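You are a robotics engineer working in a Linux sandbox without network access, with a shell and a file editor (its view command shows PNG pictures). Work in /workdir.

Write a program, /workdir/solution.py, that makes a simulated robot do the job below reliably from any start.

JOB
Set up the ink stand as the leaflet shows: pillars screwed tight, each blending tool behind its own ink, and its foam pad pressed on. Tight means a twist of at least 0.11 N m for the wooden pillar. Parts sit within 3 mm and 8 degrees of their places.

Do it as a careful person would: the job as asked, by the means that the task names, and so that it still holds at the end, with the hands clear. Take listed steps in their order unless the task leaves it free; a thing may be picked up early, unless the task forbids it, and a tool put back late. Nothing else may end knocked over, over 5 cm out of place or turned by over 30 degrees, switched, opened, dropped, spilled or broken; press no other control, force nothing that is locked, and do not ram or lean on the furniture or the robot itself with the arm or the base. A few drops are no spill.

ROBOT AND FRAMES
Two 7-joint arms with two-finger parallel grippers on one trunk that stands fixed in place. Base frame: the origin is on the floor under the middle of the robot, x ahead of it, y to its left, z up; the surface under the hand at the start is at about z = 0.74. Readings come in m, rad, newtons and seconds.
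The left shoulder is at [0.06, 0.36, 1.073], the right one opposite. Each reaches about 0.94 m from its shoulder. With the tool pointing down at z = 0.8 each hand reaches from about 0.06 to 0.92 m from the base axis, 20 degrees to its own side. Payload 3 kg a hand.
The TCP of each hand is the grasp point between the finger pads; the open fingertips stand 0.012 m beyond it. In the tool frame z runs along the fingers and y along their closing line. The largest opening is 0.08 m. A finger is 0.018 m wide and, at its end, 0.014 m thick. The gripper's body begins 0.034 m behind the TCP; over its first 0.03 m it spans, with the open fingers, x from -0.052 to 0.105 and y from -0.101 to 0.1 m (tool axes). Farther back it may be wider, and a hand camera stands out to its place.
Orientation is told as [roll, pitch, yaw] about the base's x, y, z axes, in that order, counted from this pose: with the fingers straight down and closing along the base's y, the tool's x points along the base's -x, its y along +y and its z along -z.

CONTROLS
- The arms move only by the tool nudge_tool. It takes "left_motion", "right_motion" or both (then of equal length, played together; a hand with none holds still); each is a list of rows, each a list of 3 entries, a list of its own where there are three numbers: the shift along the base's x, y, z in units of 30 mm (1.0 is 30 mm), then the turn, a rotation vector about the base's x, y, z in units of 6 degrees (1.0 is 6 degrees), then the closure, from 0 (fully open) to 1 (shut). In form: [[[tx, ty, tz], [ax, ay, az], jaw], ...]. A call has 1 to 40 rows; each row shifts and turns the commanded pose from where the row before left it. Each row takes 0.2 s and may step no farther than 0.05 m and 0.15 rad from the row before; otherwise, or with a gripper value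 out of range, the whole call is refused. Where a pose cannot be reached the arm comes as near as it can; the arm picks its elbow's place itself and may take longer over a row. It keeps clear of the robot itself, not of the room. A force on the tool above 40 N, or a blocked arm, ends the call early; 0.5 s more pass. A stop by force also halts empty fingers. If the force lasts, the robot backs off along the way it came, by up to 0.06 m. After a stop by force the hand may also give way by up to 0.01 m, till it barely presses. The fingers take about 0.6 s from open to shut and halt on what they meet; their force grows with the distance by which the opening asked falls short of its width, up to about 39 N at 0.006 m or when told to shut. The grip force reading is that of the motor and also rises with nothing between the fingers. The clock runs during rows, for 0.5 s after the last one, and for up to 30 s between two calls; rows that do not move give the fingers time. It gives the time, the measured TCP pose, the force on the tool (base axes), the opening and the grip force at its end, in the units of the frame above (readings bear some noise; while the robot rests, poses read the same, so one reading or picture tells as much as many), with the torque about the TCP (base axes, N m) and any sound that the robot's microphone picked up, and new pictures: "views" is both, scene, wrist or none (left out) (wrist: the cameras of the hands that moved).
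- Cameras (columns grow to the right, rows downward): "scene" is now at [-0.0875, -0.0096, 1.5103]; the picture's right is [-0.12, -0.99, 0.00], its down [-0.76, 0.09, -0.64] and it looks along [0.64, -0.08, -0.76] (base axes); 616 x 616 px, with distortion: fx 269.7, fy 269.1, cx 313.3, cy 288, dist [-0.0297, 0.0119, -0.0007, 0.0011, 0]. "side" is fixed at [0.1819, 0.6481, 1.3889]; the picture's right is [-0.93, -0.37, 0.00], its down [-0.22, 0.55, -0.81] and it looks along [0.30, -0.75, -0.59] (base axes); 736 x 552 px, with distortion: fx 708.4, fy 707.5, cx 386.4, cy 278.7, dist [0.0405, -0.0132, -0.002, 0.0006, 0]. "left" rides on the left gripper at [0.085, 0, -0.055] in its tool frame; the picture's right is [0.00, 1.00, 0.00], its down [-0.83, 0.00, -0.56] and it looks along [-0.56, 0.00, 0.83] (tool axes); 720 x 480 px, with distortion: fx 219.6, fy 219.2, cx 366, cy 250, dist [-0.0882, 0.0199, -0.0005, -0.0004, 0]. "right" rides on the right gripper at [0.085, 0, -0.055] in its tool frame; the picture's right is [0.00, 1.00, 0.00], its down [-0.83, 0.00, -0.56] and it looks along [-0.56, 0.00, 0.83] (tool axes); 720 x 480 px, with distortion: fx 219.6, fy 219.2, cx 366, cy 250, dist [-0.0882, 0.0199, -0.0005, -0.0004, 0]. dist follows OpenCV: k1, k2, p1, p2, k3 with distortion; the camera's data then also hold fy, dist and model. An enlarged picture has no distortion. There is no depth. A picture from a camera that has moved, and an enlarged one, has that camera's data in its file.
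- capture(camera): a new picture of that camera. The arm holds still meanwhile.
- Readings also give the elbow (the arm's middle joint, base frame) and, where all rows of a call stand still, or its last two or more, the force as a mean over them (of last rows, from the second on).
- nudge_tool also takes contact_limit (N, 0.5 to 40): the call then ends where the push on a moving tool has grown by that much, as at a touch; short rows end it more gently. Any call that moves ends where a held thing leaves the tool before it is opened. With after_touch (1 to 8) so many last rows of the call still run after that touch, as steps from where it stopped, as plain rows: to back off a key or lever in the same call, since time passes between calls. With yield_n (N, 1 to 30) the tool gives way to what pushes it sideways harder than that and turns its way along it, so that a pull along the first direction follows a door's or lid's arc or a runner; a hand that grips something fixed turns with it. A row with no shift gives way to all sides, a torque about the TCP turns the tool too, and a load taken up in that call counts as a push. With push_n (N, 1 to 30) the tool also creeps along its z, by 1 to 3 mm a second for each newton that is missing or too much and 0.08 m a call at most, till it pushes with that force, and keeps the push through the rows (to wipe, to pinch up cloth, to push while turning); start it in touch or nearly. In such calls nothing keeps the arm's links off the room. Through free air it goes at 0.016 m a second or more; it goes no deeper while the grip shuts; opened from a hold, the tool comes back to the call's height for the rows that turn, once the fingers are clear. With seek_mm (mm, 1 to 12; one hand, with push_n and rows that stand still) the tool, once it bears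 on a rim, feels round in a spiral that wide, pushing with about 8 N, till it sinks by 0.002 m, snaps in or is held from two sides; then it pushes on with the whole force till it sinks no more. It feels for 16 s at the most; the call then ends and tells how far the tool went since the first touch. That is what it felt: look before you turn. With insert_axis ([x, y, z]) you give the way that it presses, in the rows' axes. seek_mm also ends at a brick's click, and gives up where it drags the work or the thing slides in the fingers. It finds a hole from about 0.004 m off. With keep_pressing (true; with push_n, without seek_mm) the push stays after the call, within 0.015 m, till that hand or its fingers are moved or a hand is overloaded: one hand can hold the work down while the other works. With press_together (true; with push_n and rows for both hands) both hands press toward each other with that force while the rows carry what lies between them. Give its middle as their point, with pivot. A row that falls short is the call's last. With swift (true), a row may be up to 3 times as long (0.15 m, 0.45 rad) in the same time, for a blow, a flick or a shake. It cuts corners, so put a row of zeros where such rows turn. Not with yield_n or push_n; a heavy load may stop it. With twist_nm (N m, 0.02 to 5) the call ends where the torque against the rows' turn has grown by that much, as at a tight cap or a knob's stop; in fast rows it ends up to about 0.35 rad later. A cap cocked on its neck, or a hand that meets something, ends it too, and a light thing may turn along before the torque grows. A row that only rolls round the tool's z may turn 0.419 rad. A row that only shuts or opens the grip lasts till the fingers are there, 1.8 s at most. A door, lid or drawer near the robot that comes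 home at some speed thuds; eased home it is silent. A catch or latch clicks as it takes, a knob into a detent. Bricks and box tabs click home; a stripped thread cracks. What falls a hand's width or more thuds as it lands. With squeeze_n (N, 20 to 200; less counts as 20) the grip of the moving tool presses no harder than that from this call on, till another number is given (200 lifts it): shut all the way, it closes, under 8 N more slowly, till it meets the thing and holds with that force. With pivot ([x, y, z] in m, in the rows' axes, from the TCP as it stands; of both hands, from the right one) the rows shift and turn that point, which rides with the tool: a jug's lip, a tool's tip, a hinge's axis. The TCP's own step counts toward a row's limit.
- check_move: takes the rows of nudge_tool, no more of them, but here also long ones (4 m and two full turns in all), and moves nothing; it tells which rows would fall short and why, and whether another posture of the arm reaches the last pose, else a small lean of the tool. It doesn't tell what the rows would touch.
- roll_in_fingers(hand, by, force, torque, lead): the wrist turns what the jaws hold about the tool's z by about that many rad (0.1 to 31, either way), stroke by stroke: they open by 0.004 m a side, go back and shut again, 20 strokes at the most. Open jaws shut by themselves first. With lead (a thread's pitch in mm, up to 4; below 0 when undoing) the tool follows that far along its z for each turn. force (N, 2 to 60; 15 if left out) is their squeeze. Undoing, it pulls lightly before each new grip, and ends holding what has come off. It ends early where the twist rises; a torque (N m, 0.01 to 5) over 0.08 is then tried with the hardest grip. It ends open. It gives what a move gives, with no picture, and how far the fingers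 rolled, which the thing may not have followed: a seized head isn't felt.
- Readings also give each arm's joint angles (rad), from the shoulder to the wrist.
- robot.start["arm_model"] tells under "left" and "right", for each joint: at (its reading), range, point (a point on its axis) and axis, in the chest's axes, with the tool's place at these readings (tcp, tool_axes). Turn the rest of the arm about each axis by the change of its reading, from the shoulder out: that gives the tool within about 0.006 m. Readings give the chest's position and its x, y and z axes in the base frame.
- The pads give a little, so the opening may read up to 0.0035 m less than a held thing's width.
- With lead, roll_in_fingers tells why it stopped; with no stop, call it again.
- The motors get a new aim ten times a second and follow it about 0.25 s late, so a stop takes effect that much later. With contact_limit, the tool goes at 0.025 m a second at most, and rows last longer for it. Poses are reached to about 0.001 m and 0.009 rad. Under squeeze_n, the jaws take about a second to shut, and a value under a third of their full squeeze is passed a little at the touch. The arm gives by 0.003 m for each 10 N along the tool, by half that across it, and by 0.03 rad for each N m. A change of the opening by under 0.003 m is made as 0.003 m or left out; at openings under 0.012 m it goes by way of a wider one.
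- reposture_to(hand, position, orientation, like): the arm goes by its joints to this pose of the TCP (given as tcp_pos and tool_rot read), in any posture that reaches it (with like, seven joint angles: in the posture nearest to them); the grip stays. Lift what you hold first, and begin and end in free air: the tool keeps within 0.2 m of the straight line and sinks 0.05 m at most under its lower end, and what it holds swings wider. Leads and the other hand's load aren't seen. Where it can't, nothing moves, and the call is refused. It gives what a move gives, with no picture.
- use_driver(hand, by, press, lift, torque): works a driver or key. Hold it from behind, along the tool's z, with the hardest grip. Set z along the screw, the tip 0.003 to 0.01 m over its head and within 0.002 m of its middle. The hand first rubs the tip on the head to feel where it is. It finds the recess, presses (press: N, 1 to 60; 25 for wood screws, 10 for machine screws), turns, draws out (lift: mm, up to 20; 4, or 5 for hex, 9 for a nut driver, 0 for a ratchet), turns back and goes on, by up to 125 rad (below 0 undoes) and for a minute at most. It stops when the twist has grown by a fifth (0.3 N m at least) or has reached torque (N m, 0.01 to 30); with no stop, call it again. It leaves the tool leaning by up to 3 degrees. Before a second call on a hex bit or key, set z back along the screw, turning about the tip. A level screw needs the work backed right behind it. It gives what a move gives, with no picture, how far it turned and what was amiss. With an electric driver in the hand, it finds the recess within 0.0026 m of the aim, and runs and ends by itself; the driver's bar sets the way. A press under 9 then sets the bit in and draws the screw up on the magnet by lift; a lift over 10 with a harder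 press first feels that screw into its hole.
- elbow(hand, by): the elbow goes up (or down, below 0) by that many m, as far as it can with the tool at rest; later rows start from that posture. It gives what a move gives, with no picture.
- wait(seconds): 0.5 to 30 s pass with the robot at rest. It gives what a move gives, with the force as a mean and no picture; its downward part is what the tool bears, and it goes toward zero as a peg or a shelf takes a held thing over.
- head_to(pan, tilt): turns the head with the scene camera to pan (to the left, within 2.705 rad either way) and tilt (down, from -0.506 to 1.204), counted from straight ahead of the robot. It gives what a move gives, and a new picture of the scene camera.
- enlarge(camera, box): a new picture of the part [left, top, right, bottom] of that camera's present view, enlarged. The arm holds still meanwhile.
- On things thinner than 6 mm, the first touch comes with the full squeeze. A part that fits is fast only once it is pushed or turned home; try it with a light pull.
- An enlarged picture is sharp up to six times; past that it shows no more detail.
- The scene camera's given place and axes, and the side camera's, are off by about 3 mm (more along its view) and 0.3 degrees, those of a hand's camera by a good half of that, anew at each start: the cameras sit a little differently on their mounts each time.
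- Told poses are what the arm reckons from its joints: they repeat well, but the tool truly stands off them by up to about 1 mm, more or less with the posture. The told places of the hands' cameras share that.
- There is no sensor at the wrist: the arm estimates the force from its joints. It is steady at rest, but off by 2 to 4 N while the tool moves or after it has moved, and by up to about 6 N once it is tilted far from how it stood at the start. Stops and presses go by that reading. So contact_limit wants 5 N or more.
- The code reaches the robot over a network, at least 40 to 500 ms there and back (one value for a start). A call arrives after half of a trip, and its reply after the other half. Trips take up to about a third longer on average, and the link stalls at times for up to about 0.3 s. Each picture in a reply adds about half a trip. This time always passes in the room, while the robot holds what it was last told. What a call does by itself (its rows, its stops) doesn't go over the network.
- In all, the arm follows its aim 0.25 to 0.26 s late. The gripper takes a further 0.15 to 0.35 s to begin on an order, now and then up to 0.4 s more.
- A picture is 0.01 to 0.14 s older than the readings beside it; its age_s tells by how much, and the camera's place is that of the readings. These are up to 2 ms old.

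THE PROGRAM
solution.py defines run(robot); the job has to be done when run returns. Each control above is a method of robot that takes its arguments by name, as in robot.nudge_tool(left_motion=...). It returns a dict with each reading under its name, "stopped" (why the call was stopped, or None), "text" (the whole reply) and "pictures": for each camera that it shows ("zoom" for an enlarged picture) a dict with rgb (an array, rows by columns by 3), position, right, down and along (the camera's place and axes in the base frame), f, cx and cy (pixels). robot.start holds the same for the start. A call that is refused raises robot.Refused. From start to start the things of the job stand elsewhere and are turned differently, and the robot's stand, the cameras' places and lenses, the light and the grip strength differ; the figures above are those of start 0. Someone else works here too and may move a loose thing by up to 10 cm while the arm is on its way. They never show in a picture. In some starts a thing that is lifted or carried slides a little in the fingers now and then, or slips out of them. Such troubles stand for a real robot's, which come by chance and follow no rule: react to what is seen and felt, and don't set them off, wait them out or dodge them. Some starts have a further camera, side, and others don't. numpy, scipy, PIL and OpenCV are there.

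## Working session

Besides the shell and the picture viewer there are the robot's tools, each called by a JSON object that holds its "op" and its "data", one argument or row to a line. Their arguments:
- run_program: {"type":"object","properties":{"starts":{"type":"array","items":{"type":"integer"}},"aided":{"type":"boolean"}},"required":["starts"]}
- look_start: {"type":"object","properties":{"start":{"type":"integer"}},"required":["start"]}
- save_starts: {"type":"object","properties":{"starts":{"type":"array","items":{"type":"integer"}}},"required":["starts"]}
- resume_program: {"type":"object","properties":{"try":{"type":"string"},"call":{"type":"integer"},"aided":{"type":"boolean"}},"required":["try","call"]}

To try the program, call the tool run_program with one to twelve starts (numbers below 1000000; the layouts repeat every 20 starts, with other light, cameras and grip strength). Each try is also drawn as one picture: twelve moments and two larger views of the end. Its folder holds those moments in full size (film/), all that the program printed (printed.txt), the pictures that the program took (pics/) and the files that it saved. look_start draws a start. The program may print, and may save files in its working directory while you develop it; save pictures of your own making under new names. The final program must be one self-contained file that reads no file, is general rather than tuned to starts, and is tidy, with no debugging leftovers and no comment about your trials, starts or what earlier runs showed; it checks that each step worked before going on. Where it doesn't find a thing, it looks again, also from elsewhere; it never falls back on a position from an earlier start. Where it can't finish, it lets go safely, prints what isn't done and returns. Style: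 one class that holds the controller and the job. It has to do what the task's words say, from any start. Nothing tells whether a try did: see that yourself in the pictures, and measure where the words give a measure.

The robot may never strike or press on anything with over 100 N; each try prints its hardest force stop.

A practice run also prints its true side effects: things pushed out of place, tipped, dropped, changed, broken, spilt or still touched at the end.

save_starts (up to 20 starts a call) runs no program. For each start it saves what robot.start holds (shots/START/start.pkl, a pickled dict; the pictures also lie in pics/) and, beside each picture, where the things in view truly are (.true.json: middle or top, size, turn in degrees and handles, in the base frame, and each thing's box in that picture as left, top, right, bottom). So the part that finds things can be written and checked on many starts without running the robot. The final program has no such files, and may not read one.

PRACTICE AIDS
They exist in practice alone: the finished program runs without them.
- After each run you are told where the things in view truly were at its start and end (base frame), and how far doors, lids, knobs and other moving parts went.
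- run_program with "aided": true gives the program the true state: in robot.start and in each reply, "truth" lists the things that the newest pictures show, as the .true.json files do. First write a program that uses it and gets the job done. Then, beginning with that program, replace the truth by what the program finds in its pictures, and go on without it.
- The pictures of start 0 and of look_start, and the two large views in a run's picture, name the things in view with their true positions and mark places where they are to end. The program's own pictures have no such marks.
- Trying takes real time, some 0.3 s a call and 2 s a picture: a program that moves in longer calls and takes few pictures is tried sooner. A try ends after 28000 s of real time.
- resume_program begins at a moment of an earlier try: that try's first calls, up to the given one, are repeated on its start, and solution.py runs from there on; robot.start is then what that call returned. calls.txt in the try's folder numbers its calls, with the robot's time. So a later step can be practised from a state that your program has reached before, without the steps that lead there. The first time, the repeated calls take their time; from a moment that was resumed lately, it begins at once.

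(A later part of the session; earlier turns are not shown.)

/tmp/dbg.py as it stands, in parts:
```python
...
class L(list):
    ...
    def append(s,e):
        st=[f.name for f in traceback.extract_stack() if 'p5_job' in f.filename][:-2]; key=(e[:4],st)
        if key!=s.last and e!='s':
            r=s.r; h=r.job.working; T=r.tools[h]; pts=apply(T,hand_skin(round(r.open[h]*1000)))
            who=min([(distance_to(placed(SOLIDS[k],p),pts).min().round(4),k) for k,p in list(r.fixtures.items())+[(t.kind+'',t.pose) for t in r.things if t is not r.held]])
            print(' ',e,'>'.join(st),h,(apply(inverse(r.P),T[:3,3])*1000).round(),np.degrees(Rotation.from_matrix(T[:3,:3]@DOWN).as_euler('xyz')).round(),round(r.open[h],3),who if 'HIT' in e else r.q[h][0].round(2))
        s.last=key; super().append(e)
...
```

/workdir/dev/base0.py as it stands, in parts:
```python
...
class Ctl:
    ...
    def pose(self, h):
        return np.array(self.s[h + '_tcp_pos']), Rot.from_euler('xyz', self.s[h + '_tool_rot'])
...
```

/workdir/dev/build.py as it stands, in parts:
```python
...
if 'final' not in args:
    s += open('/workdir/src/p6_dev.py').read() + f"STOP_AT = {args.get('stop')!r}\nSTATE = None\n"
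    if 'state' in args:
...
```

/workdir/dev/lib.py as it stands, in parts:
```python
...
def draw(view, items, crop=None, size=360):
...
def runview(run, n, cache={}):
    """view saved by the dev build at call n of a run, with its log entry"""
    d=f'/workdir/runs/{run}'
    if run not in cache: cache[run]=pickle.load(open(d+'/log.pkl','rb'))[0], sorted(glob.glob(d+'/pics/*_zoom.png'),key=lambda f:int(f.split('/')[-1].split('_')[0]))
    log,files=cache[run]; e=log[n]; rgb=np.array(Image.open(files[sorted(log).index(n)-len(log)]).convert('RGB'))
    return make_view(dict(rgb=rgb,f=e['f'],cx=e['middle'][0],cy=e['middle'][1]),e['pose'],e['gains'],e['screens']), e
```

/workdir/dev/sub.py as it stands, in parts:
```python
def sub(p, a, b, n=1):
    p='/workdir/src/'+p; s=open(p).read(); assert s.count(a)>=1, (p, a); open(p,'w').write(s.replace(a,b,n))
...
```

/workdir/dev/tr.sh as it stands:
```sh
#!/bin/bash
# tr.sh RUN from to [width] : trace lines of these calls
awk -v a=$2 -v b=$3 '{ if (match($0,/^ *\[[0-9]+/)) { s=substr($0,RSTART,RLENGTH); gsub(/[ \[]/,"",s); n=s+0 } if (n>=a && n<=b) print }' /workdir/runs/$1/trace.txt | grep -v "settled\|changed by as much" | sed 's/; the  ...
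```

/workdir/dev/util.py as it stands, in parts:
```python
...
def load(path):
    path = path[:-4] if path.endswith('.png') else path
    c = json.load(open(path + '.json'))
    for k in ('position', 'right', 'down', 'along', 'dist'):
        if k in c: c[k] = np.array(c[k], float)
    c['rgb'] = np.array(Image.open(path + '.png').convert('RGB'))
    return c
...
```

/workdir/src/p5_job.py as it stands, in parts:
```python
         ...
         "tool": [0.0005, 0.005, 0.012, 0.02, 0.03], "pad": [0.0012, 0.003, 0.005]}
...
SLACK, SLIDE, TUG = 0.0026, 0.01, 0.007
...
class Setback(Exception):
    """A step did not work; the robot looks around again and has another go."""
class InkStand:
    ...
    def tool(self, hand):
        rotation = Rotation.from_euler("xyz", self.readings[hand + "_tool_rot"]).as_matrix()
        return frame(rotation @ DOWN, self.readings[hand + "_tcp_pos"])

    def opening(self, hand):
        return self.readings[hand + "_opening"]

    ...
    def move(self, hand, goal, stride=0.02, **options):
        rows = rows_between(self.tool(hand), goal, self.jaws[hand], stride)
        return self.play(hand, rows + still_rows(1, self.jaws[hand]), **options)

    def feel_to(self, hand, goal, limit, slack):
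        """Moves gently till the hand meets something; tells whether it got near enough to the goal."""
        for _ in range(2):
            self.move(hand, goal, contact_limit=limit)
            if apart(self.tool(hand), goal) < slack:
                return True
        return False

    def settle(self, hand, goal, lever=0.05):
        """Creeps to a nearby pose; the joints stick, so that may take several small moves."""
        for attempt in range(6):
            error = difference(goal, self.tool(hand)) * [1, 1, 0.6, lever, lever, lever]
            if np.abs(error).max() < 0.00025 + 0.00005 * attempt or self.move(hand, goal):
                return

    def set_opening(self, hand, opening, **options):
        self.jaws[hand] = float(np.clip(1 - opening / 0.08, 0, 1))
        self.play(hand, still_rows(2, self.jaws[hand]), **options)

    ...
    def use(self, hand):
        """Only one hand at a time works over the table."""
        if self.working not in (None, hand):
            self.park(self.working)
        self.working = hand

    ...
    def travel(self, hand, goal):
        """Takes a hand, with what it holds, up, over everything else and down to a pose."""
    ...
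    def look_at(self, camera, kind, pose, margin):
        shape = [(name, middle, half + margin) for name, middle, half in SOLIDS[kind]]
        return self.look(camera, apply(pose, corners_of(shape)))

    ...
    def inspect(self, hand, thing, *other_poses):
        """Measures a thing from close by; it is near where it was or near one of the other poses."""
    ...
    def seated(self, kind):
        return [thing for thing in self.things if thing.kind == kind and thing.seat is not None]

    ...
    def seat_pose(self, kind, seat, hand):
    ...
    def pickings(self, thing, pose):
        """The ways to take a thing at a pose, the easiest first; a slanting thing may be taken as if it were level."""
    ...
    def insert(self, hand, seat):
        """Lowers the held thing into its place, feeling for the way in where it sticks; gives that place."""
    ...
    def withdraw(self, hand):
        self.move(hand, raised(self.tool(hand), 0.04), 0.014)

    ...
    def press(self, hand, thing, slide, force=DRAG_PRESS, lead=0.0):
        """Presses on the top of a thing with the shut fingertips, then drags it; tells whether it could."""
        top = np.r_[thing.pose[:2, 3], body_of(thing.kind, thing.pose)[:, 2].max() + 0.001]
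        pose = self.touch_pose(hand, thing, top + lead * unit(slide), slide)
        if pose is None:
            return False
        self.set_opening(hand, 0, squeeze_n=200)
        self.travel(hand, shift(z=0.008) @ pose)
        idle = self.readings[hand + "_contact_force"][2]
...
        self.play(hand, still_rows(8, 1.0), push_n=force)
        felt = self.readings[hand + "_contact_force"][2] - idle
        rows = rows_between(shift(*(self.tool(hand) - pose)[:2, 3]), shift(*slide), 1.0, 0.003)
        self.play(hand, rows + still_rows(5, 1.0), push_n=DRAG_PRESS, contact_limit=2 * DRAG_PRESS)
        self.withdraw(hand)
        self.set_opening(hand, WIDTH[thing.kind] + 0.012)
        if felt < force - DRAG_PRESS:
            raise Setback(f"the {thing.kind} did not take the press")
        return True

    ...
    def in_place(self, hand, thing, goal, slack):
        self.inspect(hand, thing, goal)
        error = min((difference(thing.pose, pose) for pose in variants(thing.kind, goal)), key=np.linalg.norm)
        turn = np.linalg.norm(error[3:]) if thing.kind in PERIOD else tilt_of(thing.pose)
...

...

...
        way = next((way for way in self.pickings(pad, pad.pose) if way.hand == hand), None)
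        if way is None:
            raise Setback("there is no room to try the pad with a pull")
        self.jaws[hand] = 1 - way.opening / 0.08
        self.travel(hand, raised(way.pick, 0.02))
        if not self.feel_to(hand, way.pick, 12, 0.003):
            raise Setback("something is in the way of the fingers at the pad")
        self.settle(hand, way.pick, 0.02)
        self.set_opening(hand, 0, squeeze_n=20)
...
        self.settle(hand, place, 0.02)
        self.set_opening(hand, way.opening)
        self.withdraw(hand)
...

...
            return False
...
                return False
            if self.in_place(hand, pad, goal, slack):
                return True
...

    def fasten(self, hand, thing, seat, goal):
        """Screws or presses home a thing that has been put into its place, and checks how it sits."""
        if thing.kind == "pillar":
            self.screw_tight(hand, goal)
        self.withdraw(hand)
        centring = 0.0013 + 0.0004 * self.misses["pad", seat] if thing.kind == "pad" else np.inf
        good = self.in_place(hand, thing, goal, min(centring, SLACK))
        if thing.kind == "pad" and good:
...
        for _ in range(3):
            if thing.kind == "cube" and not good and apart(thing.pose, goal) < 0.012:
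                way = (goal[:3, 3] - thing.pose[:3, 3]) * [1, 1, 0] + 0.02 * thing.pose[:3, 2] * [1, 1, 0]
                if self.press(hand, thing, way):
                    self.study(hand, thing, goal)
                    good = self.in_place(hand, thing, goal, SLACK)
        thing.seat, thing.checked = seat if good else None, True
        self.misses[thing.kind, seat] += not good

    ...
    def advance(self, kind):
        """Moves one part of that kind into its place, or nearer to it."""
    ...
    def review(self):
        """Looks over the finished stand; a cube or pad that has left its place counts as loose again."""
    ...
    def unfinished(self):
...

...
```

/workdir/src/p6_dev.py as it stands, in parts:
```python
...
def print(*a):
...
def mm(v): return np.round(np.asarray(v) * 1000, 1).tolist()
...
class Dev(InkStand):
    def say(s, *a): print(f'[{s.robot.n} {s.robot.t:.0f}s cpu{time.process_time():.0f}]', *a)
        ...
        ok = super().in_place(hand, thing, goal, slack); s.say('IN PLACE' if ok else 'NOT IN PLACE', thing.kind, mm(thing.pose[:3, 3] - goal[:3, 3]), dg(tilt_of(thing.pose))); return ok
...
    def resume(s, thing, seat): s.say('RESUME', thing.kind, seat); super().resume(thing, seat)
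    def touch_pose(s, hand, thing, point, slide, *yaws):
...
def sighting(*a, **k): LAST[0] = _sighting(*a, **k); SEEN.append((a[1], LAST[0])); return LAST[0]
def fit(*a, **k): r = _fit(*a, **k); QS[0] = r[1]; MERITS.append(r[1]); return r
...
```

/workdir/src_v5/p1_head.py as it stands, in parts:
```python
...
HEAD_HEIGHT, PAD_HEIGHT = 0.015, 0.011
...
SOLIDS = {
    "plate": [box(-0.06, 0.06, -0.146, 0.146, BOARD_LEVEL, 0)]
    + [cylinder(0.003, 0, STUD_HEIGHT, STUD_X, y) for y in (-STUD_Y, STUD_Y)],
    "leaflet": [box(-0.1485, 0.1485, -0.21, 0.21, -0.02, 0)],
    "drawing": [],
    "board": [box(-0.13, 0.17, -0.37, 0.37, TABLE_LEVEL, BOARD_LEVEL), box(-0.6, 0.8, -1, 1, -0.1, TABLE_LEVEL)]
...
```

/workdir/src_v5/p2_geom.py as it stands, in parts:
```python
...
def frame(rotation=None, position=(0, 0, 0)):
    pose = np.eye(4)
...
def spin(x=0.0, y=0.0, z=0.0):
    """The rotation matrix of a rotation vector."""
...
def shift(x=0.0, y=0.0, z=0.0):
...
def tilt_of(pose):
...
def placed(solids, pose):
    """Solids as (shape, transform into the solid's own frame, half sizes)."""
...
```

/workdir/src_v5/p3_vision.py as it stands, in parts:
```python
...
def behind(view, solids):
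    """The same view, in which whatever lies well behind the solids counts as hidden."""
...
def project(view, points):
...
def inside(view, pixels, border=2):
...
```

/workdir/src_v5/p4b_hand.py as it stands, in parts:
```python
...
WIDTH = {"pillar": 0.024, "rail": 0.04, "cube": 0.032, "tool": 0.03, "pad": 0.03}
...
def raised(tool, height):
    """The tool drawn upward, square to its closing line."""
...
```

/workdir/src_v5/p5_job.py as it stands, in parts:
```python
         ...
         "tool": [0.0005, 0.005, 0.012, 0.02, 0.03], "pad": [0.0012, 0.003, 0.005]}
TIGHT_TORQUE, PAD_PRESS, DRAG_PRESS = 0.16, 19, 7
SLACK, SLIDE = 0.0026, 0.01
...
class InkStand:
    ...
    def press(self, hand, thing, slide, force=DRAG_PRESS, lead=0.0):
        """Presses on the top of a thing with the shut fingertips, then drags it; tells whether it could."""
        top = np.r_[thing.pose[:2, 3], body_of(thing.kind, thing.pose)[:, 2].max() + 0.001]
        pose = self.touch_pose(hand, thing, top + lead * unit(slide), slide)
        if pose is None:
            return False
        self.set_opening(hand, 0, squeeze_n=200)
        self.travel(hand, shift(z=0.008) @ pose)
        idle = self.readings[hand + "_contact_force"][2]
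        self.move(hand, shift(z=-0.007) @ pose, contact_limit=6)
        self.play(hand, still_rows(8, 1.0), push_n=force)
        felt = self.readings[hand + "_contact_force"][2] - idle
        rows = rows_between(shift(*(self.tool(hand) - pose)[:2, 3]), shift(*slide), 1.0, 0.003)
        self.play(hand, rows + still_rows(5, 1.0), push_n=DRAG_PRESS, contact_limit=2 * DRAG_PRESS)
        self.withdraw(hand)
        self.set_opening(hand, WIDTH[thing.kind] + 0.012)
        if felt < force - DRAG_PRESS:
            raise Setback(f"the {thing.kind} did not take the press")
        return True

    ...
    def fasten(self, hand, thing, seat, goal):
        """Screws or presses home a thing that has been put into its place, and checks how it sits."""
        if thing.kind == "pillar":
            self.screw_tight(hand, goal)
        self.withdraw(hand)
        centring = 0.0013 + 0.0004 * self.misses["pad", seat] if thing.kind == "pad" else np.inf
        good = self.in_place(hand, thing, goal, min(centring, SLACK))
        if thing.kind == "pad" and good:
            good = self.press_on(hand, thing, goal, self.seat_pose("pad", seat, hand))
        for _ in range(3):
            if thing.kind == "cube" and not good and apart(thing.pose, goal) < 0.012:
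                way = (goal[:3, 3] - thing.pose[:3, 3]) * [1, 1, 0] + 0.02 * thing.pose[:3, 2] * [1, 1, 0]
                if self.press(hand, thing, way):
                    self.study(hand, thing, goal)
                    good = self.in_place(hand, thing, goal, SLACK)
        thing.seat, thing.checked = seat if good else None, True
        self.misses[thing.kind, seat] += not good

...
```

View /tmp/m.png

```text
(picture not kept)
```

```bash
cd /workdir; python - <<'E'
import re
p='src/p5_job.py'; s=open(p).read()
a=s.index('    def holds_on(self, hand, pad):'); b=s.index('    def fasten(self, hand, thing, seat, goal):')
s=s[:a]+'''    def head_fits(self, hand, pad_pose, guesses):
        """Fits the head of the tool under a pinched pad, from each of the guesses."""
        solids = placed(SOLIDS["rail"], self.seat_pose("rail", 0, hand)) + placed(SOLIDS["pad"], pad_pose)
        view = behind(self.look_at(hand, "pad", guesses[0], 0.02), solids)
        return [fit("tool", guess, [view], [0.002, 0.002, 0.0005] + [0.01] * 3) for guess in guesses]

    def holds_on(self, hand, pad, goal):
        """Lifts a pad a little and sets it down at the goal; tells whether its tool came along."""
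        way = next((way for way in self.pickings(pad, pad.pose) if way.hand == hand), None)
        if way is None:
            raise Setback("there is no room to try the pad with a pull")
        self.jaws[hand] = 1 - way.opening / 0.08
        self.travel(hand, raised(way.pick, 0.02))
        if not self.feel_to(hand, way.pick, 12, 0.003):
            raise Setback("something is in the way of the fingers at the pad")
        self.settle(hand, way.pick, 0.02)
        self.set_opening(hand, 0, squeeze_n=20)
        low, under = self.tool(hand), shift(z=-(PAD_HEIGHT + HEAD_HEIGHT) / 2) @ way.stance
        guesses = [shift(*x * low[:2, 0]) @ under for x in (0, -0.002, 0.002)]
        head, _ = max(self.head_fits(hand, way.stance, guesses), key=lambda result: result[1])
        place = shift(*(goal - way.stance)[:2, 3], 0.0005) @ low
        self.move(hand, shift(z=TUG) @ place)
        motion = self.tool(hand) @ inverse(low)
        (_, stayed), (_, came) = self.head_fits(hand, motion @ way.stance, [head, motion @ head])
        by_the_pad = self.opening(hand) < WIDTH["tool"] - 0.004
        self.settle(hand, place, 0.02)
        self.set_opening(hand, way.opening)
        self.withdraw(hand)
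        return by_the_pad and came > stayed

    def press_on(self, hand, pad, seat, on_tool):
        """Presses a pad onto its tool and sets the two in the middle of their play; tells whether they sit well."""
        goal = shift(*(pad.pose - on_tool)[:2, 3] / 2) @ self.seat_pose("pad", seat, hand)
        if not self.press(hand, pad, np.zeros(3), PAD_PRESS + 5 * min(self.misses["pad", seat], 3)):
            return False
        self.inspect(hand, pad, goal)
        for slack in (0.0013, 0.0017, SLACK):
            if not self.holds_on(hand, pad, goal):
                return False
            if self.in_place(hand, pad, goal, slack):
                return True
        return False

'''+s[b:]
s=s.replace('''good = self.press_on(hand, thing, goal, self.seat_pose("pad", seat, hand))''','''good = self.press_on(hand, thing, seat, goal)''')
s=s.replace('TIGHT_TORQUE, PAD_PRESS, DRAG_PRESS = 0.16, 19, 7','TIGHT_TORQUE, PAD_PRESS, DRAG_PRESS = 0.16, 11, 7')
s=s.replace('''self.move(hand, shift(z=-0.007) @ pose, contact_limit=6)''','''self.move(hand, pose, contact_limit=6)''')
open(p,'w').write(s)
p='src/p6_dev.py'; s=open(p).read()
s=s.replace('''    def resume(s, thing, seat):''','''    def head_fits(s, hand, pad_pose, guesses):
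        r = super().head_fits(hand, pad_pose, guesses)
        c = min((t for n, t in s.robot.truth.items() if 'tool' in n), key=lambda t: abs(t['centre'][1] - pad_pose[1, 3]), default={'centre': None})
        s.say('head', np.round([q for _, q in r], 2), [mm(p[:3, 3] - g[:3, 3]) for (p, _), g in zip(r, guesses)][:2], c['centre'], s.opening(hand)); return r
    def holds_on(s, *a):
        ok = super().holds_on(*a); s.say('holds' if ok else 'Note LOOSE'); return ok
    def resume(s, thing, seat):''')
open(p,'w').write(s)
E
cat > dev/x_att3.py <<'E'
def exp(s):
    P = {s.order[t.seat]: t for t in s.seated('pad')}
    for name, h in (('brown', 'left'), ('blue', 'right'), ('green', 'left'), ('red', 'right')):
        t = P[name]; seat, t.seat = t.seat, None; s.use(h); s.resume(t, seat)
    while s.unfinished(): s.advance('pad')
    s.review()
Dev.run = exp
E
sed -n 1,60p dev/mock.py | cut -c1-220; python dev/build.py state=040_start75:734 extra=dev/x_att3.py set='PULL=True'
```

```text
"""mock.py slip_probability seeds... : runs the job on a kinematic stand-in with perfect sight and random drops"""
import sys,time,io,traceback; sys.path.insert(0,'/workdir/dev')
import lib
from lib import *
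from multiprocessing import Pool
class Robot:
    class Refused(Exception): pass
    def __init__(s,seed,slip):
        s.rng=np.random.default_rng(seed); s.slip=slip; s.events=[]; s.n=0
        s.fixtures,s.things,T=pickle.load(open(f'/workdir/data/{seed%20}/world.pkl','rb')); s.P=s.fixtures['plate']; s.fixtures['rack']=s.P@shift(.095,.279,.044)
        for t in s.things:
            if t.kind in('cube','tool','pad'):
                n=min((n for n in T if t.kind in n),key=lambda n:np.linalg.norm(T[n]['centre'][:2]-t.pose[:2,3])); t.hue=np.mean(INKS[n.split()[0]])
            t.pose=unsunk(t.kind,frame(None,t.pose[:3,3]) if t.kind in('tool','pad') else levelled(t.pose),s.solids(t))
        s.tools={h:frame(DOWN,(.42,.52*SIDE[h],1.08)) for h in HANDS}; s.open=dict.fromkeys(HANDS,.08); s.held=None; s.force=0
        S=pickle.load(open('/workdir/shots/0/start.pkl','rb')); s.arms={h:arm_of(S,h) for h in HANDS}; s.q={h:easy_postures(s.arms[h],s.tools[h][None]) for h in HANDS}; s.sweeps=0; s.t=0
        s.start=dict(S,**s.reply()); s.start['pictures']={}
    def solids(s,*without): return [x for k,p in list(s.fixtures.items())+[(t.kind,t.pose) for t in s.things if not any(t is w for w in without)] for x in placed(SOLIDS[k],p)]
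    def reply(s,stopped=None):
        r=dict(stopped=stopped); s.n+=1
        for h in HANDS: r.update({h+'_tcp_pos':s.tools[h][:3,3].tolist(),h+'_tool_rot':Rotation.from_matrix(s.tools[h][:3,:3]@DOWN).as_euler('xyz').tolist(),h+'_opening':s.open[h],h+'_contact_force':[0,0,s.force],h+'_joi
        return r
    def drop(s,t):
        rests=[r for r in USUAL_RESTS[t.kind]*2+OTHER_RESTS.get(t.kind,[]) if (t.kind,r[0]) in (('rail',0),('pillar',np.pi/2),('tool',1.42),('cube',0),('cube',np.pi/2),('cube',np.pi),('pad',0),('pad',np.pi),('pad',np.pi/
        for k in range(3000):
            R=spin(z=s.rng.uniform(0,6.3) if t.kind!='rail' else s.rng.normal()*.2)@spin(y=rests[s.rng.integers(len(rests))][0]); p=t.pose[:3,3]+s.rng.normal(size=3)*(.02+k*.0001)
            g=[x for k,q in s.fixtures.items() for x in placed(SOLIDS[k][:2],q)]; p[2]=surface_under(g,p[None])[0]+foot_depth(t.kind,R)
            if distance_to(s.solids(t),apply(frame(R,p),skin(SOLIDS[t.kind]))).min()>-.0005: break
        t.pose=frame(R,p); s.events.append(f'drop {t.kind} {(apply(inverse(s.P),p)*1000).round().astype(int).tolist()} t{np.degrees(tilt_of(t.pose)):.0f} h{np.degrees(heading(t.pose[:3,2])):.0f}')
    def nudge_tool(s,left_motion=None,right_motion=None,push_n=0,contact_limit=None,**k):
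        h='left' if left_motion else 'right'; rows=left_motion or right_motion; assert len(rows)<=40; s.force=push_n
        for d,r,jaw in rows:
            step=np.r_[np.array(d)*.03,np.radians(6)*np.array(r)]; assert np.linalg.norm(step[:3])<=.05 and np.linalg.norm(step[3:])<=.15 and 0<=jaw<=1
            T=s.tools[h]=stepped(s.tools[h],step); want=.08*(1-jaw); s.t+=.2+.7/len(rows)
            s.q[h]=follow(s.arms[h],s.q[h],T[None])[0]; over=np.maximum(s.arms[h].limits[0]-s.q[h][0],s.q[h][0]-s.arms[h].limits[1])
            if over.max()>0: s.events.append(f'LIMIT{over.argmax()+1}:{over.max():.2f}')
            near=min(s.things,key=lambda t:distance_to(placed(SOLIDS[t.kind],t.pose),apply(T,[[0,0,.009]]))[0])
            gap=distance_to(placed(SOLIDS[near.kind],near.pose),apply(T,[[0,0,.009]]))[0]
            if s.held and s.held.hand==h:
                t=s.held; t.pose=T@t.grip
                if want>WIDTH[t.kind]:
                    s.held=None; s.open[h]=want
                    for seat in range(COUNT[t.kind]):
                        g=s.job.seat_pose(t.kind,seat,h)
                        if np.linalg.norm((g-t.pose)[:2,3])<.002 and tilt_of(t.pose)<.1: t.pose[2,3]=g[2,3]; break
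                    else:
                        a=tilt_of(t.pose); b=min({'tool':[1.42,0,np.pi],'pad':[0,np.pi/2,np.pi] if abs(a-np.pi/2)<.3 else [0,np.pi]}.get(t.kind,[0,np.pi/2,np.pi]),key=lambda x:abs(x-a))
                        t.pose=stepped(t.pose,np.r_[0,0,0,unit(np.cross(UP,t.pose[:3,2]))*(b-a)]); t.pose[2,3]=surface_under(s.solids(t),t.pose[None,:3,3])[0]+(.0075 if (t.kind,b)==('tool',0) else foot_depth(t.kind,t.pos
                elif np.linalg.norm(step[:2])>.01 and s.rng.random()<s.slip and sum('drop' in e for e in s.events)<3:
                    s.held=None; s.open[h]=0; s.drop(t); return s.reply('the held thing left the tool')
            elif want<.02 and s.open[h]>WIDTH[near.kind] and gap<.002: s.held=near; near.hand=h; near.grip=inverse(T)@near.pose; s.open[h]=WIDTH[near.kind]-.001
            else:
                s.open[h]=want
                if push_n and gap<.012: near.pose=shift(*step[:2])@near.pose
            if not contact_limit and not push_n and np.abs(step).max()>0:
                d=distance_to(s.solids(s.held,near if gap<.012 else None),apply(T,hand_skin(round(s.open[h]*1000)))).min()
                if d<-.001: s.events.append(f'HIT{d*1000:.0f}')
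        return s.reply()
    def reposture_to(s,hand,position,orientation,like):
        h=hand; way=np.linspace(s.q[h][0],like,25); tools=forward(s.arms[h],way)[0]; P=tools[:,:3,3]; u=unit(P[-1]-P[0]); s.sweeps+=1; s.t+=1+1.6*np.abs(way[-1]-way[0]).max()
['/workdir/src/p1_head.py', '/workdir/src/p2_geom.py', '/workdir/src/p3_vision.py', '/workdir/src/p4_find.py', '/workdir/src/p4b_hand.py', '/workdir/src/p5_job.py'] 1884 lines
```

{"op": "resume_program", "data": {
  "try": "040_start75",
  "call": 734,
  "aided": true
}}

```text
start 75: the program ran to its end; ended at 1806 s after 300 calls; force stops 0; side effects: none; picture: runs/043_start75/film.png
truly, at the start (base frame, m): five hole rail middle [0.555, 0.02, 0.764], turned -90.0 degrees; brown ink cube middle [0.462, -0.348, 0.76], turned 34.0 degrees; brown blending tool middle [0.49, 0.275, 0.793], turned -90.0 degrees; brown foam pad middle [0.405, 0.29, 0.755], turned -90.0 degrees; blue ink cube middle [0.3, -0.328, 0.76], turned -169.0 degrees; blue blending tool middle [0.55, 0.25, 0.793], turned -90.0 degrees; blue foam pad middle [0.344, 0.313, 0.755], turned -9.0 degrees; green ink cube middle [0.498, -0.182, 0.76], turned -22.0 degrees; green blending tool middle [0.55, 0.3, 0.793], turned -90.0 degrees; green foam pad middle [0.405, 0.35, 0.755], turned -90.0 degrees; red ink cube middle [0.315, -0.102, 0.76], turned -131.0 degrees; red blending tool middle [0.49, 0.325, 0.793], turned -90.0 degrees; red foam pad middle [0.335, 0.26, 0.755], turned -90.0 degrees; yellow ink cube middle [0.41, -0.33, 0.76], turned 94.0 degrees; yellow blending tool middle [0.55, 0.35, 0.793], turned -90.0 degrees; yellow foam pad middle [0.424, 0.211, 0.755], turned 127.0 degrees
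truly, at the end (base frame, m): five hole rail middle [0.455, 0.019, 0.838], turned -90.0 degrees; brown ink cube middle [0.394, 0.107, 0.771], turned -90.0 degrees; brown blending tool middle [0.455, 0.108, 0.824], turned -93.0 degrees; brown foam pad middle [0.455, 0.107, 0.863], turned -138.0 degrees; blue ink cube middle [0.394, 0.064, 0.771], turned -92.0 degrees; blue blending tool middle [0.456, 0.063, 0.824], turned -95.0 degrees; blue foam pad middle [0.454, 0.063, 0.863], turned -14.0 degrees; green ink cube middle [0.394, 0.019, 0.771], turned -90.0 degrees; green blending tool middle [0.455, 0.019, 0.824], turned -90.0 degrees; green foam pad middle [0.454, 0.019, 0.863], turned -90.0 degrees; red ink cube middle [0.394, -0.025, 0.771], turned 90.0 degrees; red blending tool middle [0.454, -0.024, 0.824], turned -85.0 degrees; red foam pad middle [0.455, -0.024, 0.863], turned -71.0 degrees; yellow ink cube middle [0.393, -0.069, 0.771], turned -90.0 degrees; yellow blending tool middle [0.454, -0.069, 0.824], turned -95.0 degrees; yellow foam pad middle [0.454, -0.068, 0.863], turned 92.0 degrees
[945 1694s cpu24] END []
[946 1694s cpu24] END true errors {'rail': [0.8], 'cube': [1.9, 1.8, 1.8, 1.9, 1.1], 'tool': [0.7, 1.0, 1.2, 0.7, 1.0], 'pad': [1.2, 0.7, 1.0, 1.0, 0.7]}
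[1034 1806s cpu27] END green turn [15 15] lift [4 4]; red turn [19 19] lift [5 5]; blue turn [10 10] lift [5 5]; brown turn [6 7] lift [4 4]; yellow turn [11 10] lift [5 5]
```

```bash
cd /workdir; bash dev/tr.sh 043_start75 0 2000 150 | grep -v "plan pad\|inspect pad"
```

```text
[734 0s] RESUME pad 0
[741 1417s] IN PLACE pad [0.8 -0.8 -0.4] 0.0
  [747] pushed [0.4559 0.1065 0.8803] [-1.2 1.9 10.5] [-1.37 2.22 10.1]
  [748] pushed [0.4555 0.1068 0.8803] [2.2 -0.3 7.6] [1.94 -0.59 7.38]
[760 1444s] head [0.9  0.89 0.92] [[-0.0 1.1 -0.1] [-1.4 2.4 -0.1]] [0.455 0.108 0.824] 0.0216
[762 1446s] head [0.62 0.94] [[0.3 -0.9 0.1] [0.1 0.1 -0.0]] [0.454 0.108 0.831] 0.0211
[766 1451s] holds
[767 1451s] IN PLACE pad [0.3 0.7 -0.4] 0.0
[770 1456s] RESUME pad 1
[779 1468s] IN PLACE pad [-0.3 0.2 -0.2] 0.0
  [785] pushed [0.4543 0.0648 0.8795] [-2.4 -4.2 9.8] [-2.57 -4.51 10.29]
  [786] pushed [0.4542 0.0647 0.8795] [0.2 -1.2 6.8] [0.3 -1.23 6.88]
[798 1495s] head [0.92 0.92 0.94] [[0.8 1.5 0.1] [-0.6 0.1 0.0]] [0.455 0.065 0.824] 0.0227
[800 1496s] head [0.59 0.85] [[0.4 0.1 0.1] [-0.1 -0.1 0.1]] [0.455 0.065 0.831] 0.0211
[805 1502s] holds
[806 1502s] IN PLACE pad [-0.6 0.8 -0.2] 0.0
[811 1511s] RESUME pad 2
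[820 1522s] IN PLACE pad [0.2 1.1 -0.3] 0.0
  [826] pushed [0.4553 0.0207 0.8804] [-1.6 3.1 12.9] [-0.82 2.52 10.44]
  [827] pushed [0.4548 0.0209 0.8804] [1.5 1.5 8.0] [1.89 0.27 7.34]
[836 1546s] head [0.88 0.88 0.88] [[0.9 -0.4 -0.0] [-0.4 0.9 -0.1]] [0.456 0.021 0.824] 0.022
[838 1547s] head [0.7  0.91] [[0.9 -0.2 0.1] [-0.0 0.1 -0.1]] [0.455 0.021 0.832] 0.0211
[843 1553s] holds
[844 1553s] IN PLACE pad [0.1 -0.3 -0.3] 0.0
[849 1561s] RESUME pad 3
[858 1570s] NOT IN PLACE pad [2.5 1.7 -0.4] 0.0
[858 1570s] ADVANCE pad
[868 1586s] held pad [0.77 0.82] open 0.0211 change [0.1 0.3 -0.0] [-0.1 -1.1 -0.0] | red err [-0.3 0.1 -0.9] t0
[868 1586s] seat shift [0.0 0.0 0.0 -0.0 0.0 -0.0] q 0.25
[873 1591s] release at [454.0 -24.4 863.6] tilt 0.4 yaw -0.0 [0.6 -0.5 -0.8] [0.67 0.243 0.033 2.332 -0.019 0.576 -0.326]
[876 1594s] IN PLACE pad [-0.5 -0.7 -0.3] 0.0
  [880] pushed [0.4542 -0.0248 0.8793] [-0.9 -0.9 14.5] [-2.21 -2.32 14.64]
  [881] pushed [0.454 -0.0249 0.8794] [1.1 1.0 7.4] [1.01 0.9 7.26]
[888 1614s] head [0.96 0.94 0.96] [[-1.1 0.1 -0.1] [-2.0 -1.5 -0.1]] [0.454 -0.025 0.824] 0.0214
[890 1615s] head [0.61 0.96] [[0.7 0.5 0.0] [-0.0 -0.1 0.0]] [0.454 -0.025 0.831] 0.0212
[893 1619s] holds
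[894 1619s] IN PLACE pad [-0.3 0.1 -0.4] 0.0
[894 1619s] ADVANCE pad
[906 1644s] held pad [0.89 0.89] open 0.0211 change [0.1 0.2 0.2] [0.1 -0.0 0.1] | yellow err [-0.1 -0.4 0.1] t0
[906 1644s] seat shift [0.4 -1.1 -0.0 0.0 -0.0 0.0] q 0.92
[908 1646s] release at [454.7 -69.3 863.9] tilt 0.5 yaw -30.0 [-0.5 0.2 -3.0] [0.735 0.185 -0.04 2.414 -0.635 0.611 -1.122]
[911 1649s] IN PLACE pad [-0.4 -0.0 -0.6] 0.0
  [917] pushed [0.4548 -0.0683 0.8793] [-2.4 -3.5 10.8] [-2.69 -3.72 10.67]
  [918] pushed [0.4543 -0.069 0.8794] [1.2 -0.3 5.7] [0.72 -0.11 6.71]
[926 1672s] head [0.92 0.92 0.93] [[-0.3 -0.2 0.0] [1.1 -1.5 -0.1]] [0.455 -0.069 0.824] 0.0216
[928 1673s] head [0.39 0.97] [[0.5 0.3 -0.0] [0.1 -0.1 0.1]] [0.455 -0.068 0.832] 0.0211
[936 1682s] holds
[937 1682s] IN PLACE pad [-1.0 -0.2 -0.5] 0.0
[937 1682s] REVIEW
[945 1694s] reviewed [(0.88 1.4) (0.9 1.5) (0.93 0.8) (0.92 0.8) (0.92 1.5) (0.95 1.3) (0.96 0.7) (0.94 1.1) (0.95 1.2) (0.96 0.9)]
[945 1694s] END []
[946 1694s] END true errors {'rail': [0.8] 'cube': [1.9 1.8 1.8 1.9 1.1] 'tool': [0.7 1.0 1.2 0.7 1.0] 'pad': [1.2 0.7 1.0 1.0 0.7]}
  [977] nudge_tool stopped: stopped in row 2 (left hand): the held thing left the tool [0.4548 -0.0238 0.8724] [0.75 0.316 0.021 2.215 -0.01 0.618 -0.
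  [992] nudge_tool stopped: stopped in row 2 (left hand): the held thing left the tool [0.4537 0.0642 0.8726] [0.623 0.185 0.021 2.423 0.0 0.539 -0.40
  [1009] nudge_tool stopped: stopped in row 2 (left hand): the held thing left the tool [0.4553 0.1066 0.872] [0.562 0.133 0.007 2.503 -0.002 0.506 -0
[1034 1806s] END green turn [15 15] lift [4 4]; red turn [19 19] lift [5 5]; blue turn [10 10] lift [5 5]; brown turn [6 7] lift [4 4]; yellow turn [1
```

```bash
cd /workdir
PYTHONPATH=dev python - <<'E'
from sub import *
sub('p5_job.py','''        by_the_pad = self.opening(hand) < WIDTH["tool"] - 0.004
        self.settle(hand, place, 0.02)
        self.set_opening(hand, way.opening)
        self.withdraw(hand)
        return by_the_pad and came > stayed
''','''        pinch = self.opening(hand) / WIDTH["pad"]
        if pinch > 0.5:
            self.settle(hand, place, 0.02)
        self.set_opening(hand, way.opening)
        self.withdraw(hand)
        return 0.5 < pinch < 0.87 and came > stayed
''')
E
cat dev/lib.py | cut -c1-250; cat dev/t_survey.py | cut -c1-250; sed -n 60,120p dev/mock.py | cut -c1-250
```

```text
import sys, glob
sys.path.insert(0, '/workdir/dev')
from util import *
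for f in sorted(glob.glob('/workdir/src/p[1-5]*.py')): exec(compile(open(f).read(), f, 'exec'))
def draw(view, items, crop=None, size=360):
    im = np.clip(view.image, 0, 255).astype(np.uint8).copy(); sc=1; off=np.zeros(2)
    if crop is not None:
        c = project(view, crop[0]); z = apply(inverse(view.pose), crop[0])[2]; h = crop[1] * view.f / z
        sc = size / (2 * h); off = c - h
        im = cv2.warpAffine(im, np.array([[sc, 0, -off[0] * sc], [0, sc, -off[1] * sc]]), (size, size), flags=cv2.INTER_CUBIC)
    for kind, pose in items:
        for p in (outline(kind, pose, view).pixels - off) * sc: cv2.circle(im, tuple(int(round(x * 8)) for x in p), 6, (255, 0, 255), -1, cv2.LINE_AA, 3)
    return im
def true_plate(T): return shift(*(np.array(T['five hole rail']['centre']) + [-0.13, 0, 0.004]))
R0=np.diag([-1.,1,-1])
MOUNT0=frame(np.column_stack([[0,1,0],[-0.82727,0,-0.56181],[-0.56181,0,0.82727]]),[0.085,0,-0.055])
def tool_of(p):
    h=p['hand']; return frame(Rotation.from_euler('xyz',p['reading'][h+'_tool_rot']).as_matrix()@R0,p['reading'][h+'_tcp_pos'])
def grey_gains(views, plate):
    pts=apply(plate,[(x,y,0) for x in np.linspace(0,.05,6) for y in np.linspace(-.1,.1,15)])
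    c=np.concatenate([sample(smoothed(v,2),project(v,pts)) for v in views]); c=c[c.max(1)<=max(245,np.percentile(c.max(1),20))]
    m=np.median(c/c.mean(1,keepdims=True),0); return 1/m
def dataset(i):
    import os
    log,T=loadlog(f'/workdir/data/{i}'); P=true_plate(T); V={}; fn=f'/tmp/cal{i}.pkl'
    if not os.path.exists(fn):
        cal={}
        for h in HANDS:
            views=[make_view(log[f'cal_{h}_{k}'],tool_of(log[f'cal_{h}_{k}'])@MOUNT0) for k in range(4)]
            pl,c,q=fit_mount(P,views); cal[h]=(pl,c,grey_gains(views,pl))
        pickle.dump(cal,open(fn,'wb'))
    cal=pickle.load(open(fn,'rb'))
    for k,p in log.items():
        if p.get('hand') in HANDS: V[k]=make_view(p,tool_of(p)@MOUNT0@cal[p['hand']][1],cal[p['hand']][2]); V[k].tool=tool_of(p)
    return V,T,{h:cal[h][0] for h in HANDS},log
def runview(run, n, cache={}):
    """view saved by the dev build at call n of a run, with its log entry"""
    d=f'/workdir/runs/{run}'
    if run not in cache: cache[run]=pickle.load(open(d+'/log.pkl','rb'))[0], sorted(glob.glob(d+'/pics/*_zoom.png'),key=lambda f:int(f.split('/')[-1].split('_')[0]))
    log,files=cache[run]; e=log[n]; rgb=np.array(Image.open(files[sorted(log).index(n)-len(log)]).convert('RGB'))
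    return make_view(dict(rgb=rgb,f=e['f'],cx=e['middle'][0],cy=e['middle'][1]),e['pose'],e['gains'],e['screens']), e
"""t_survey.py [-v] runglob[:call]... : replays logged surveys and compares with the logged truth"""
import sys,time,re; sys.path.insert(0,'/workdir/dev')
import lib
from lib import *
from multiprocessing import Pool
cv2.setNumThreads(1); VERB='-v' in sys.argv
def cases(a):
    g,_,only=a.partition(':')
    for d in sorted(glob.glob('/workdir/runs/'+g)):
        ns=[int(m) for m in re.findall(r'^\[(\d+) .*?\] survey',open(d+'/trace.txt').read(),re.M)]
        for n in (ns[1:5] if only=='later' else ns[:1] if only=='first' else [int(only)] if only else ns[:5]): yield d.split('/')[-1],n
def setup(run,n):
    log=pickle.load(open(f'/workdir/runs/{run}/log.pkl','rb'))[0]
    ks=[k for k in sorted(log) if k<=n and log[k]['camera'] in HANDS and log[k]['pose'][2,3]>1.05][-6:]
    V=[runview(run,k) for k in ks]; e=V[-1][1]
    s=InkStand(SimpleNamespace(start=dict(pickle.load(open('/workdir/shots/0/start.pkl','rb')),pictures={})))
    s.fixtures=dict(e['fixtures']); s.plates=dict.fromkeys(HANDS,s.fixtures['plate']); s.working='right'; s.order='brown blue green red yellow'.split()
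    s.things=[SimpleNamespace(**t) for t in e['things']]
    s.overviews=lambda h:[v for v,x in V if x['camera']==h]
    return s,V,e['truth']
def job(c):
    s,V,T=setup(*c); t=time.time(); s.survey(); out=[]; low=1
    mid=lambda x:apply(x.pose,[0,0,-.0265*(x.kind=='tool')])
    for x in s.things:
        if x.seat is None:
            d,n=min([(np.linalg.norm(mid(x)-t_['centre']),n) for n,t_ in T.items() if x.kind in n],default=(0,'')); low=min(low,x.merit)
            if d>.008 or VERB or (x.kind=='pillar' and x.merit<.7): out.append(f"{'PHANTOM ' if d>.008 else ''}{x.kind} m{x.merit:.2f} h{x.hue and round(x.hue)} {(apply(inverse(s.fixtures['plate']),x.pose[:3,3])*1000).round().astype(int).tolist()} t{
    for n,t_ in T.items():
        if any(k in n for k in COUNT) and not any(x.kind in n and np.linalg.norm(mid(x)-t_['centre'])<.008 for x in s.things): out.append('MISS '+n+str((apply(inverse(s.fixtures['plate']),t_['centre'])*1000).round().astype(int).tolist())+f"t{t_['tilt
    if sum(x.kind=='pillar' for x in s.things)<2: out.append('MISS pillar')
    return c,time.time()-t,low,out
if __name__=='__main__':
    C=[c for a in sys.argv[1:] if a!='-v' for c in cases(a)]; ts=[]; lows=[]
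    with Pool(2) as p:
        for c,t,low,o in p.imap(job,C):
            ts.append(t); lows.append(low)
            if o: print(*c,'; '.join(o),flush=True)
    print(len(C),'surveys; seconds',np.percentile(ts,[50,100]).round(),'lowest merits',np.sort(lows)[:8].round(2))
        h=hand; way=np.linspace(s.q[h][0],like,25); tools=forward(s.arms[h],way)[0]; P=tools[:,:3,3]; u=unit(P[-1]-P[0]); s.sweeps+=1; s.t+=1+1.6*np.abs(way[-1]-way[0]).max()
        if np.linalg.norm(np.cross(P-P[0],u),axis=1).max()>.19 or P[:,2].min()<min(P[0,2],P[-1,2])-.045: s.events.append('refused'); raise s.Refused('no way')
        s.q[h]=way[-1:]; s.tools[h]=frame(Rotation.from_euler('xyz',orientation).as_matrix()@DOWN,position); assert np.abs(s.tools[h]-tools[-1]).max()<.003
        if s.held:
            t=s.held; t.pose=s.tools[h]@t.grip
            if s.rng.random()<6*s.slip and sum('drop' in e for e in s.events)<3:
                t.pose=tools[s.rng.integers(25)]@t.grip; s.held=None; s.open[h]=0; s.drop(t); return s.reply('the held thing left the tool')
        return s.reply()
    def roll_in_fingers(s,**k): return s.reply('torque asked')
class Job(InkStand):
    def look(s,camera,points): return SimpleNamespace(screens=[],pose=np.eye(4))
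    def find_kit(s): s.fixtures=dict(s.robot.fixtures); s.plates=dict.fromkeys(HANDS,s.robot.P); s.order='brown blue green red yellow'.split()
    def survey(s):
        for h in HANDS: s.overviews(h)
        s.surveys+=1; s.things=[t for t in s.things if t.seat is not None]
        s.things+=[SimpleNamespace(kind=t.kind,pose=t.pose.copy(),hue=t.hue,seat=None,merit=1,checked=False) for t in s.robot.things if not any(o.kind==t.kind and apart(o.pose,t.pose)<.005 for o in s.things)]
    def set_down(s,*a): s.robot.events.append('s'); super().set_down(*a)
def patch(r):
    def seen(kind,guess,*a,**k):
        t=min((t for t in r.things if t.kind==kind),key=lambda t:apart(t.pose,guess)); squash=guess[:3,:3]@guess[:3,:3].T
        v=t.pose@frame(spin(z=heading((t.pose[:3,:3].T@guess[:3,:3])[:,0]))) if kind not in PERIOD else min(variants(kind,t.pose),key=lambda p:np.linalg.norm(p-guess))
        return SimpleNamespace(kind=kind,pose=v if np.allclose(squash,np.eye(3),atol=1e-3) else guess,merit=float(apart(t.pose,guess)<.012),quality=float(apart(t.pose,guess)<.012),hue=t.hue,seat=None)
    lib.sighting=lib.judged=seen; lib.fit=lambda kind,guess,*a:(guess,1.0) if len(a)<4 else (lambda x:(x.pose,x.merit))(seen(kind,guess))
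def job(seed):
    r=Robot(seed,float(sys.argv[1])); t0=time.time(); patch(r)
    j=r.job=Job(r); out=io.StringIO()
    try:
        with contextlib.redirect_stdout(out): j.run()
    except Exception: r.events.append(traceback.format_exc()[-500:])
    msgs=[m for m in dict.fromkeys(out.getvalue().splitlines()) if 'left the tool' not in m and 'Not done' not in m]
    return f"{seed} {'FAIL' if j.unfinished() else 'ok'} {time.time()-t0:.0f}s {r.n} calls {r.sweeps} sweeps {r.t:.0f}s: "+' '.join(r.events)[:600]+' '+' '.join(msgs)
if __name__=='__main__':
    with Pool(2) as p:
        for o in p.imap(job,map(int,sys.argv[2:])): print(o,flush=True)
```

```bash
cd /workdir; export OMP_NUM_THREADS=1; sed -n 28,99p src/p3_vision.py; cat > /tmp/t1.py <<'E'
import sys; sys.path.insert(0,'/workdir/dev')
from lib import *
log=pickle.load(open('/workdir/runs/040_start89/log.pkl','rb'))[0]
ks=[k for k in sorted(log) if 467<=k<=506]; ims=[]
true=frame(spin(y=np.pi),(.6595,.0465,.7575))
for k in ks:
    v,e=runview('040_start89',k)
    if not inside(v,project(v,true[None,:3,3]),5).all(): continue
    t=sighting('tool',true,[v]); print(k,round(t.quality,2),round(t.merit,2),np.degrees(tilt_of(t.pose)).round(),t.pose[:3,3].round(4),t.hue, fit('tool',true,[v],[.002]*3+[.001]*3)[1])
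    ims.append(draw(v,[('tool',true)],(true[:3,3]+[0,0,.025],.05),260))
Image.fromarray(np.vstack([np.hstack(ims[:3]),np.hstack(ims[-3:])])).save('/tmp/m.png')
E
python /tmp/t1.py
```

```text
def inside(view, pixels, border=2):
    rows, columns = view.image.shape[:2]
    return ((pixels >= border) & (pixels <= [columns - 1 - border, rows - 1 - border])).all(-1)


def sample(image, pixels):
    spots = np.float32(pixels).reshape(len(pixels), -1, 2)
    values = cv2.remap(image, spots, None, cv2.INTER_LINEAR, borderMode=cv2.BORDER_REPLICATE)
    return values.reshape(np.shape(pixels)[:-1] + image.shape[2:])


def smoothed(view, sigma):
    level = int(np.clip(np.round(2 * np.log2(sigma / 0.7)), 0, 8))
    if level not in view.blurred:
        view.blurred[level] = cv2.GaussianBlur(view.image, (0, 0), 0.7 * 2 ** (level / 2))
    return view.blurred[level]


def edge_samples(edge, eye, spacing):
    """Points on one edge of a shape, with the edge's direction and the outward one at each."""
    name, *size, _ = edge
    if name == "ring":
        x, y, z, radius = size
        angles = np.linspace(0, 2 * np.pi, max(10, int(2 * np.pi * radius / spacing)), endpoint=False)
        outward = np.c_[np.cos(angles), np.sin(angles), 0 * angles]
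        return [x, y, z] + radius * outward, outward[:, [1, 0, 2]] * [-1, 1, 0], outward
    lines = []
    if name == "rect":
        x, y, z, half_x, half_y = size
        for way in (-1, 1):
            lines.append(([x + way * half_x, y, z], [0, 1, 0], half_y - 0.002, [way, 0, 0]))
            lines.append(([x, y + way * half_y, z], [1, 0, 0], half_x - 0.002, [0, way, 0]))
    else:
        z0, z1, radius = size
        for way in (-1, 1):
            angle = heading(eye) + way * np.arccos(min(1, radius / (np.hypot(eye[0], eye[1]) + 1e-9)))
            out = np.array([np.cos(angle), np.sin(angle), 0])
            out = np.sign(out) if name == "corners" else out
            if np.hypot(eye[0], eye[1]) > 2 * radius:
                lines.append((radius * out + UP * (z0 + z1) / 2, UP, (z1 - z0) / 2, out))
    rows = [np.zeros((0, 9))]
    for middle, along, half, out in lines:
        steps = np.linspace(-half, half, max(3, int(2 * half / spacing) + 1))[:, None]
        rows.append(np.r_[middle, along, out] + steps * np.r_[along, np.zeros(6)])
    return np.hsplit(np.concatenate(rows), 3)


def outline(kind, pose, view, screened=True):
    """The edge points of a thing that the view shows."""
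    eye = apply(inverse(pose), view.pose[:3, 3])
    spacing = {"leaflet": 0.01, "plate": 0.003, "rail": 0.003}.get(kind, 0.002)
    parts = [edge_samples(edge, eye, spacing) for edge in EDGES[kind]]
    index = np.concatenate([np.full(len(part[0]), k) for k, part in enumerate(parts)])
    local, along, outward = (np.concatenate(column) for column in zip(*parts))
    points = apply(pose, local)
    pixels = project(view, points)
    tangent = unit(project(view, apply(pose, local + 1e-4 * along)) - pixels)
    normal = tangent[:, ::-1] * [1, -1]
    out = project(view, apply(pose, local + 1e-4 * outward)) - pixels
    normal *= np.where((normal * out).sum(1) < 0, -1, 1)[:, None]
    shown = ~hidden(placed(SOLIDS[kind], np.eye(4)), local, eye, -0.0002)
    whole = int(shown.sum())
    if screened:
        shown &= inside(view, pixels) & ~hidden(view.screens, points, view.pose[:3, 3], 0.0005)
    sign = np.array([edge[-1] for edge in EDGES[kind]])[index]
    return SimpleNamespace(points=points[shown], pixels=pixels[shown], normal=normal[shown],
                           sign=sign[shown], index=index[shown], whole=whole)


def contrast(change, level, sign):
    """How strongly a change of colour, from the inside outward, speaks for an edge of that sign."""
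467 0.6 0.6 164.0 [0.6593 0.0465 0.7594] 95.524704 0.8675929752952518
472 0.88 0.88 179.0 [0.6595 0.0457 0.7577] None 0.8720076362239227
476 0.68 0.68 163.0 [0.659  0.0464 0.7584] 88.82962 0.918088584195524
480 0.97 0.97 178.0 [0.6589 0.0443 0.7575] 99.19502 0.9330450152201911
489 0.86 0.86 178.0 [0.6599 0.0456 0.7573] None 0.8657338993346584
493 0.73 0.73 163.0 [0.6606 0.0469 0.7562] 107.95447 0.8153458693794218
506 0.54 0.54 164.0 [0.6595 0.0467 0.7583] 93.653854 0.862315139860843
```

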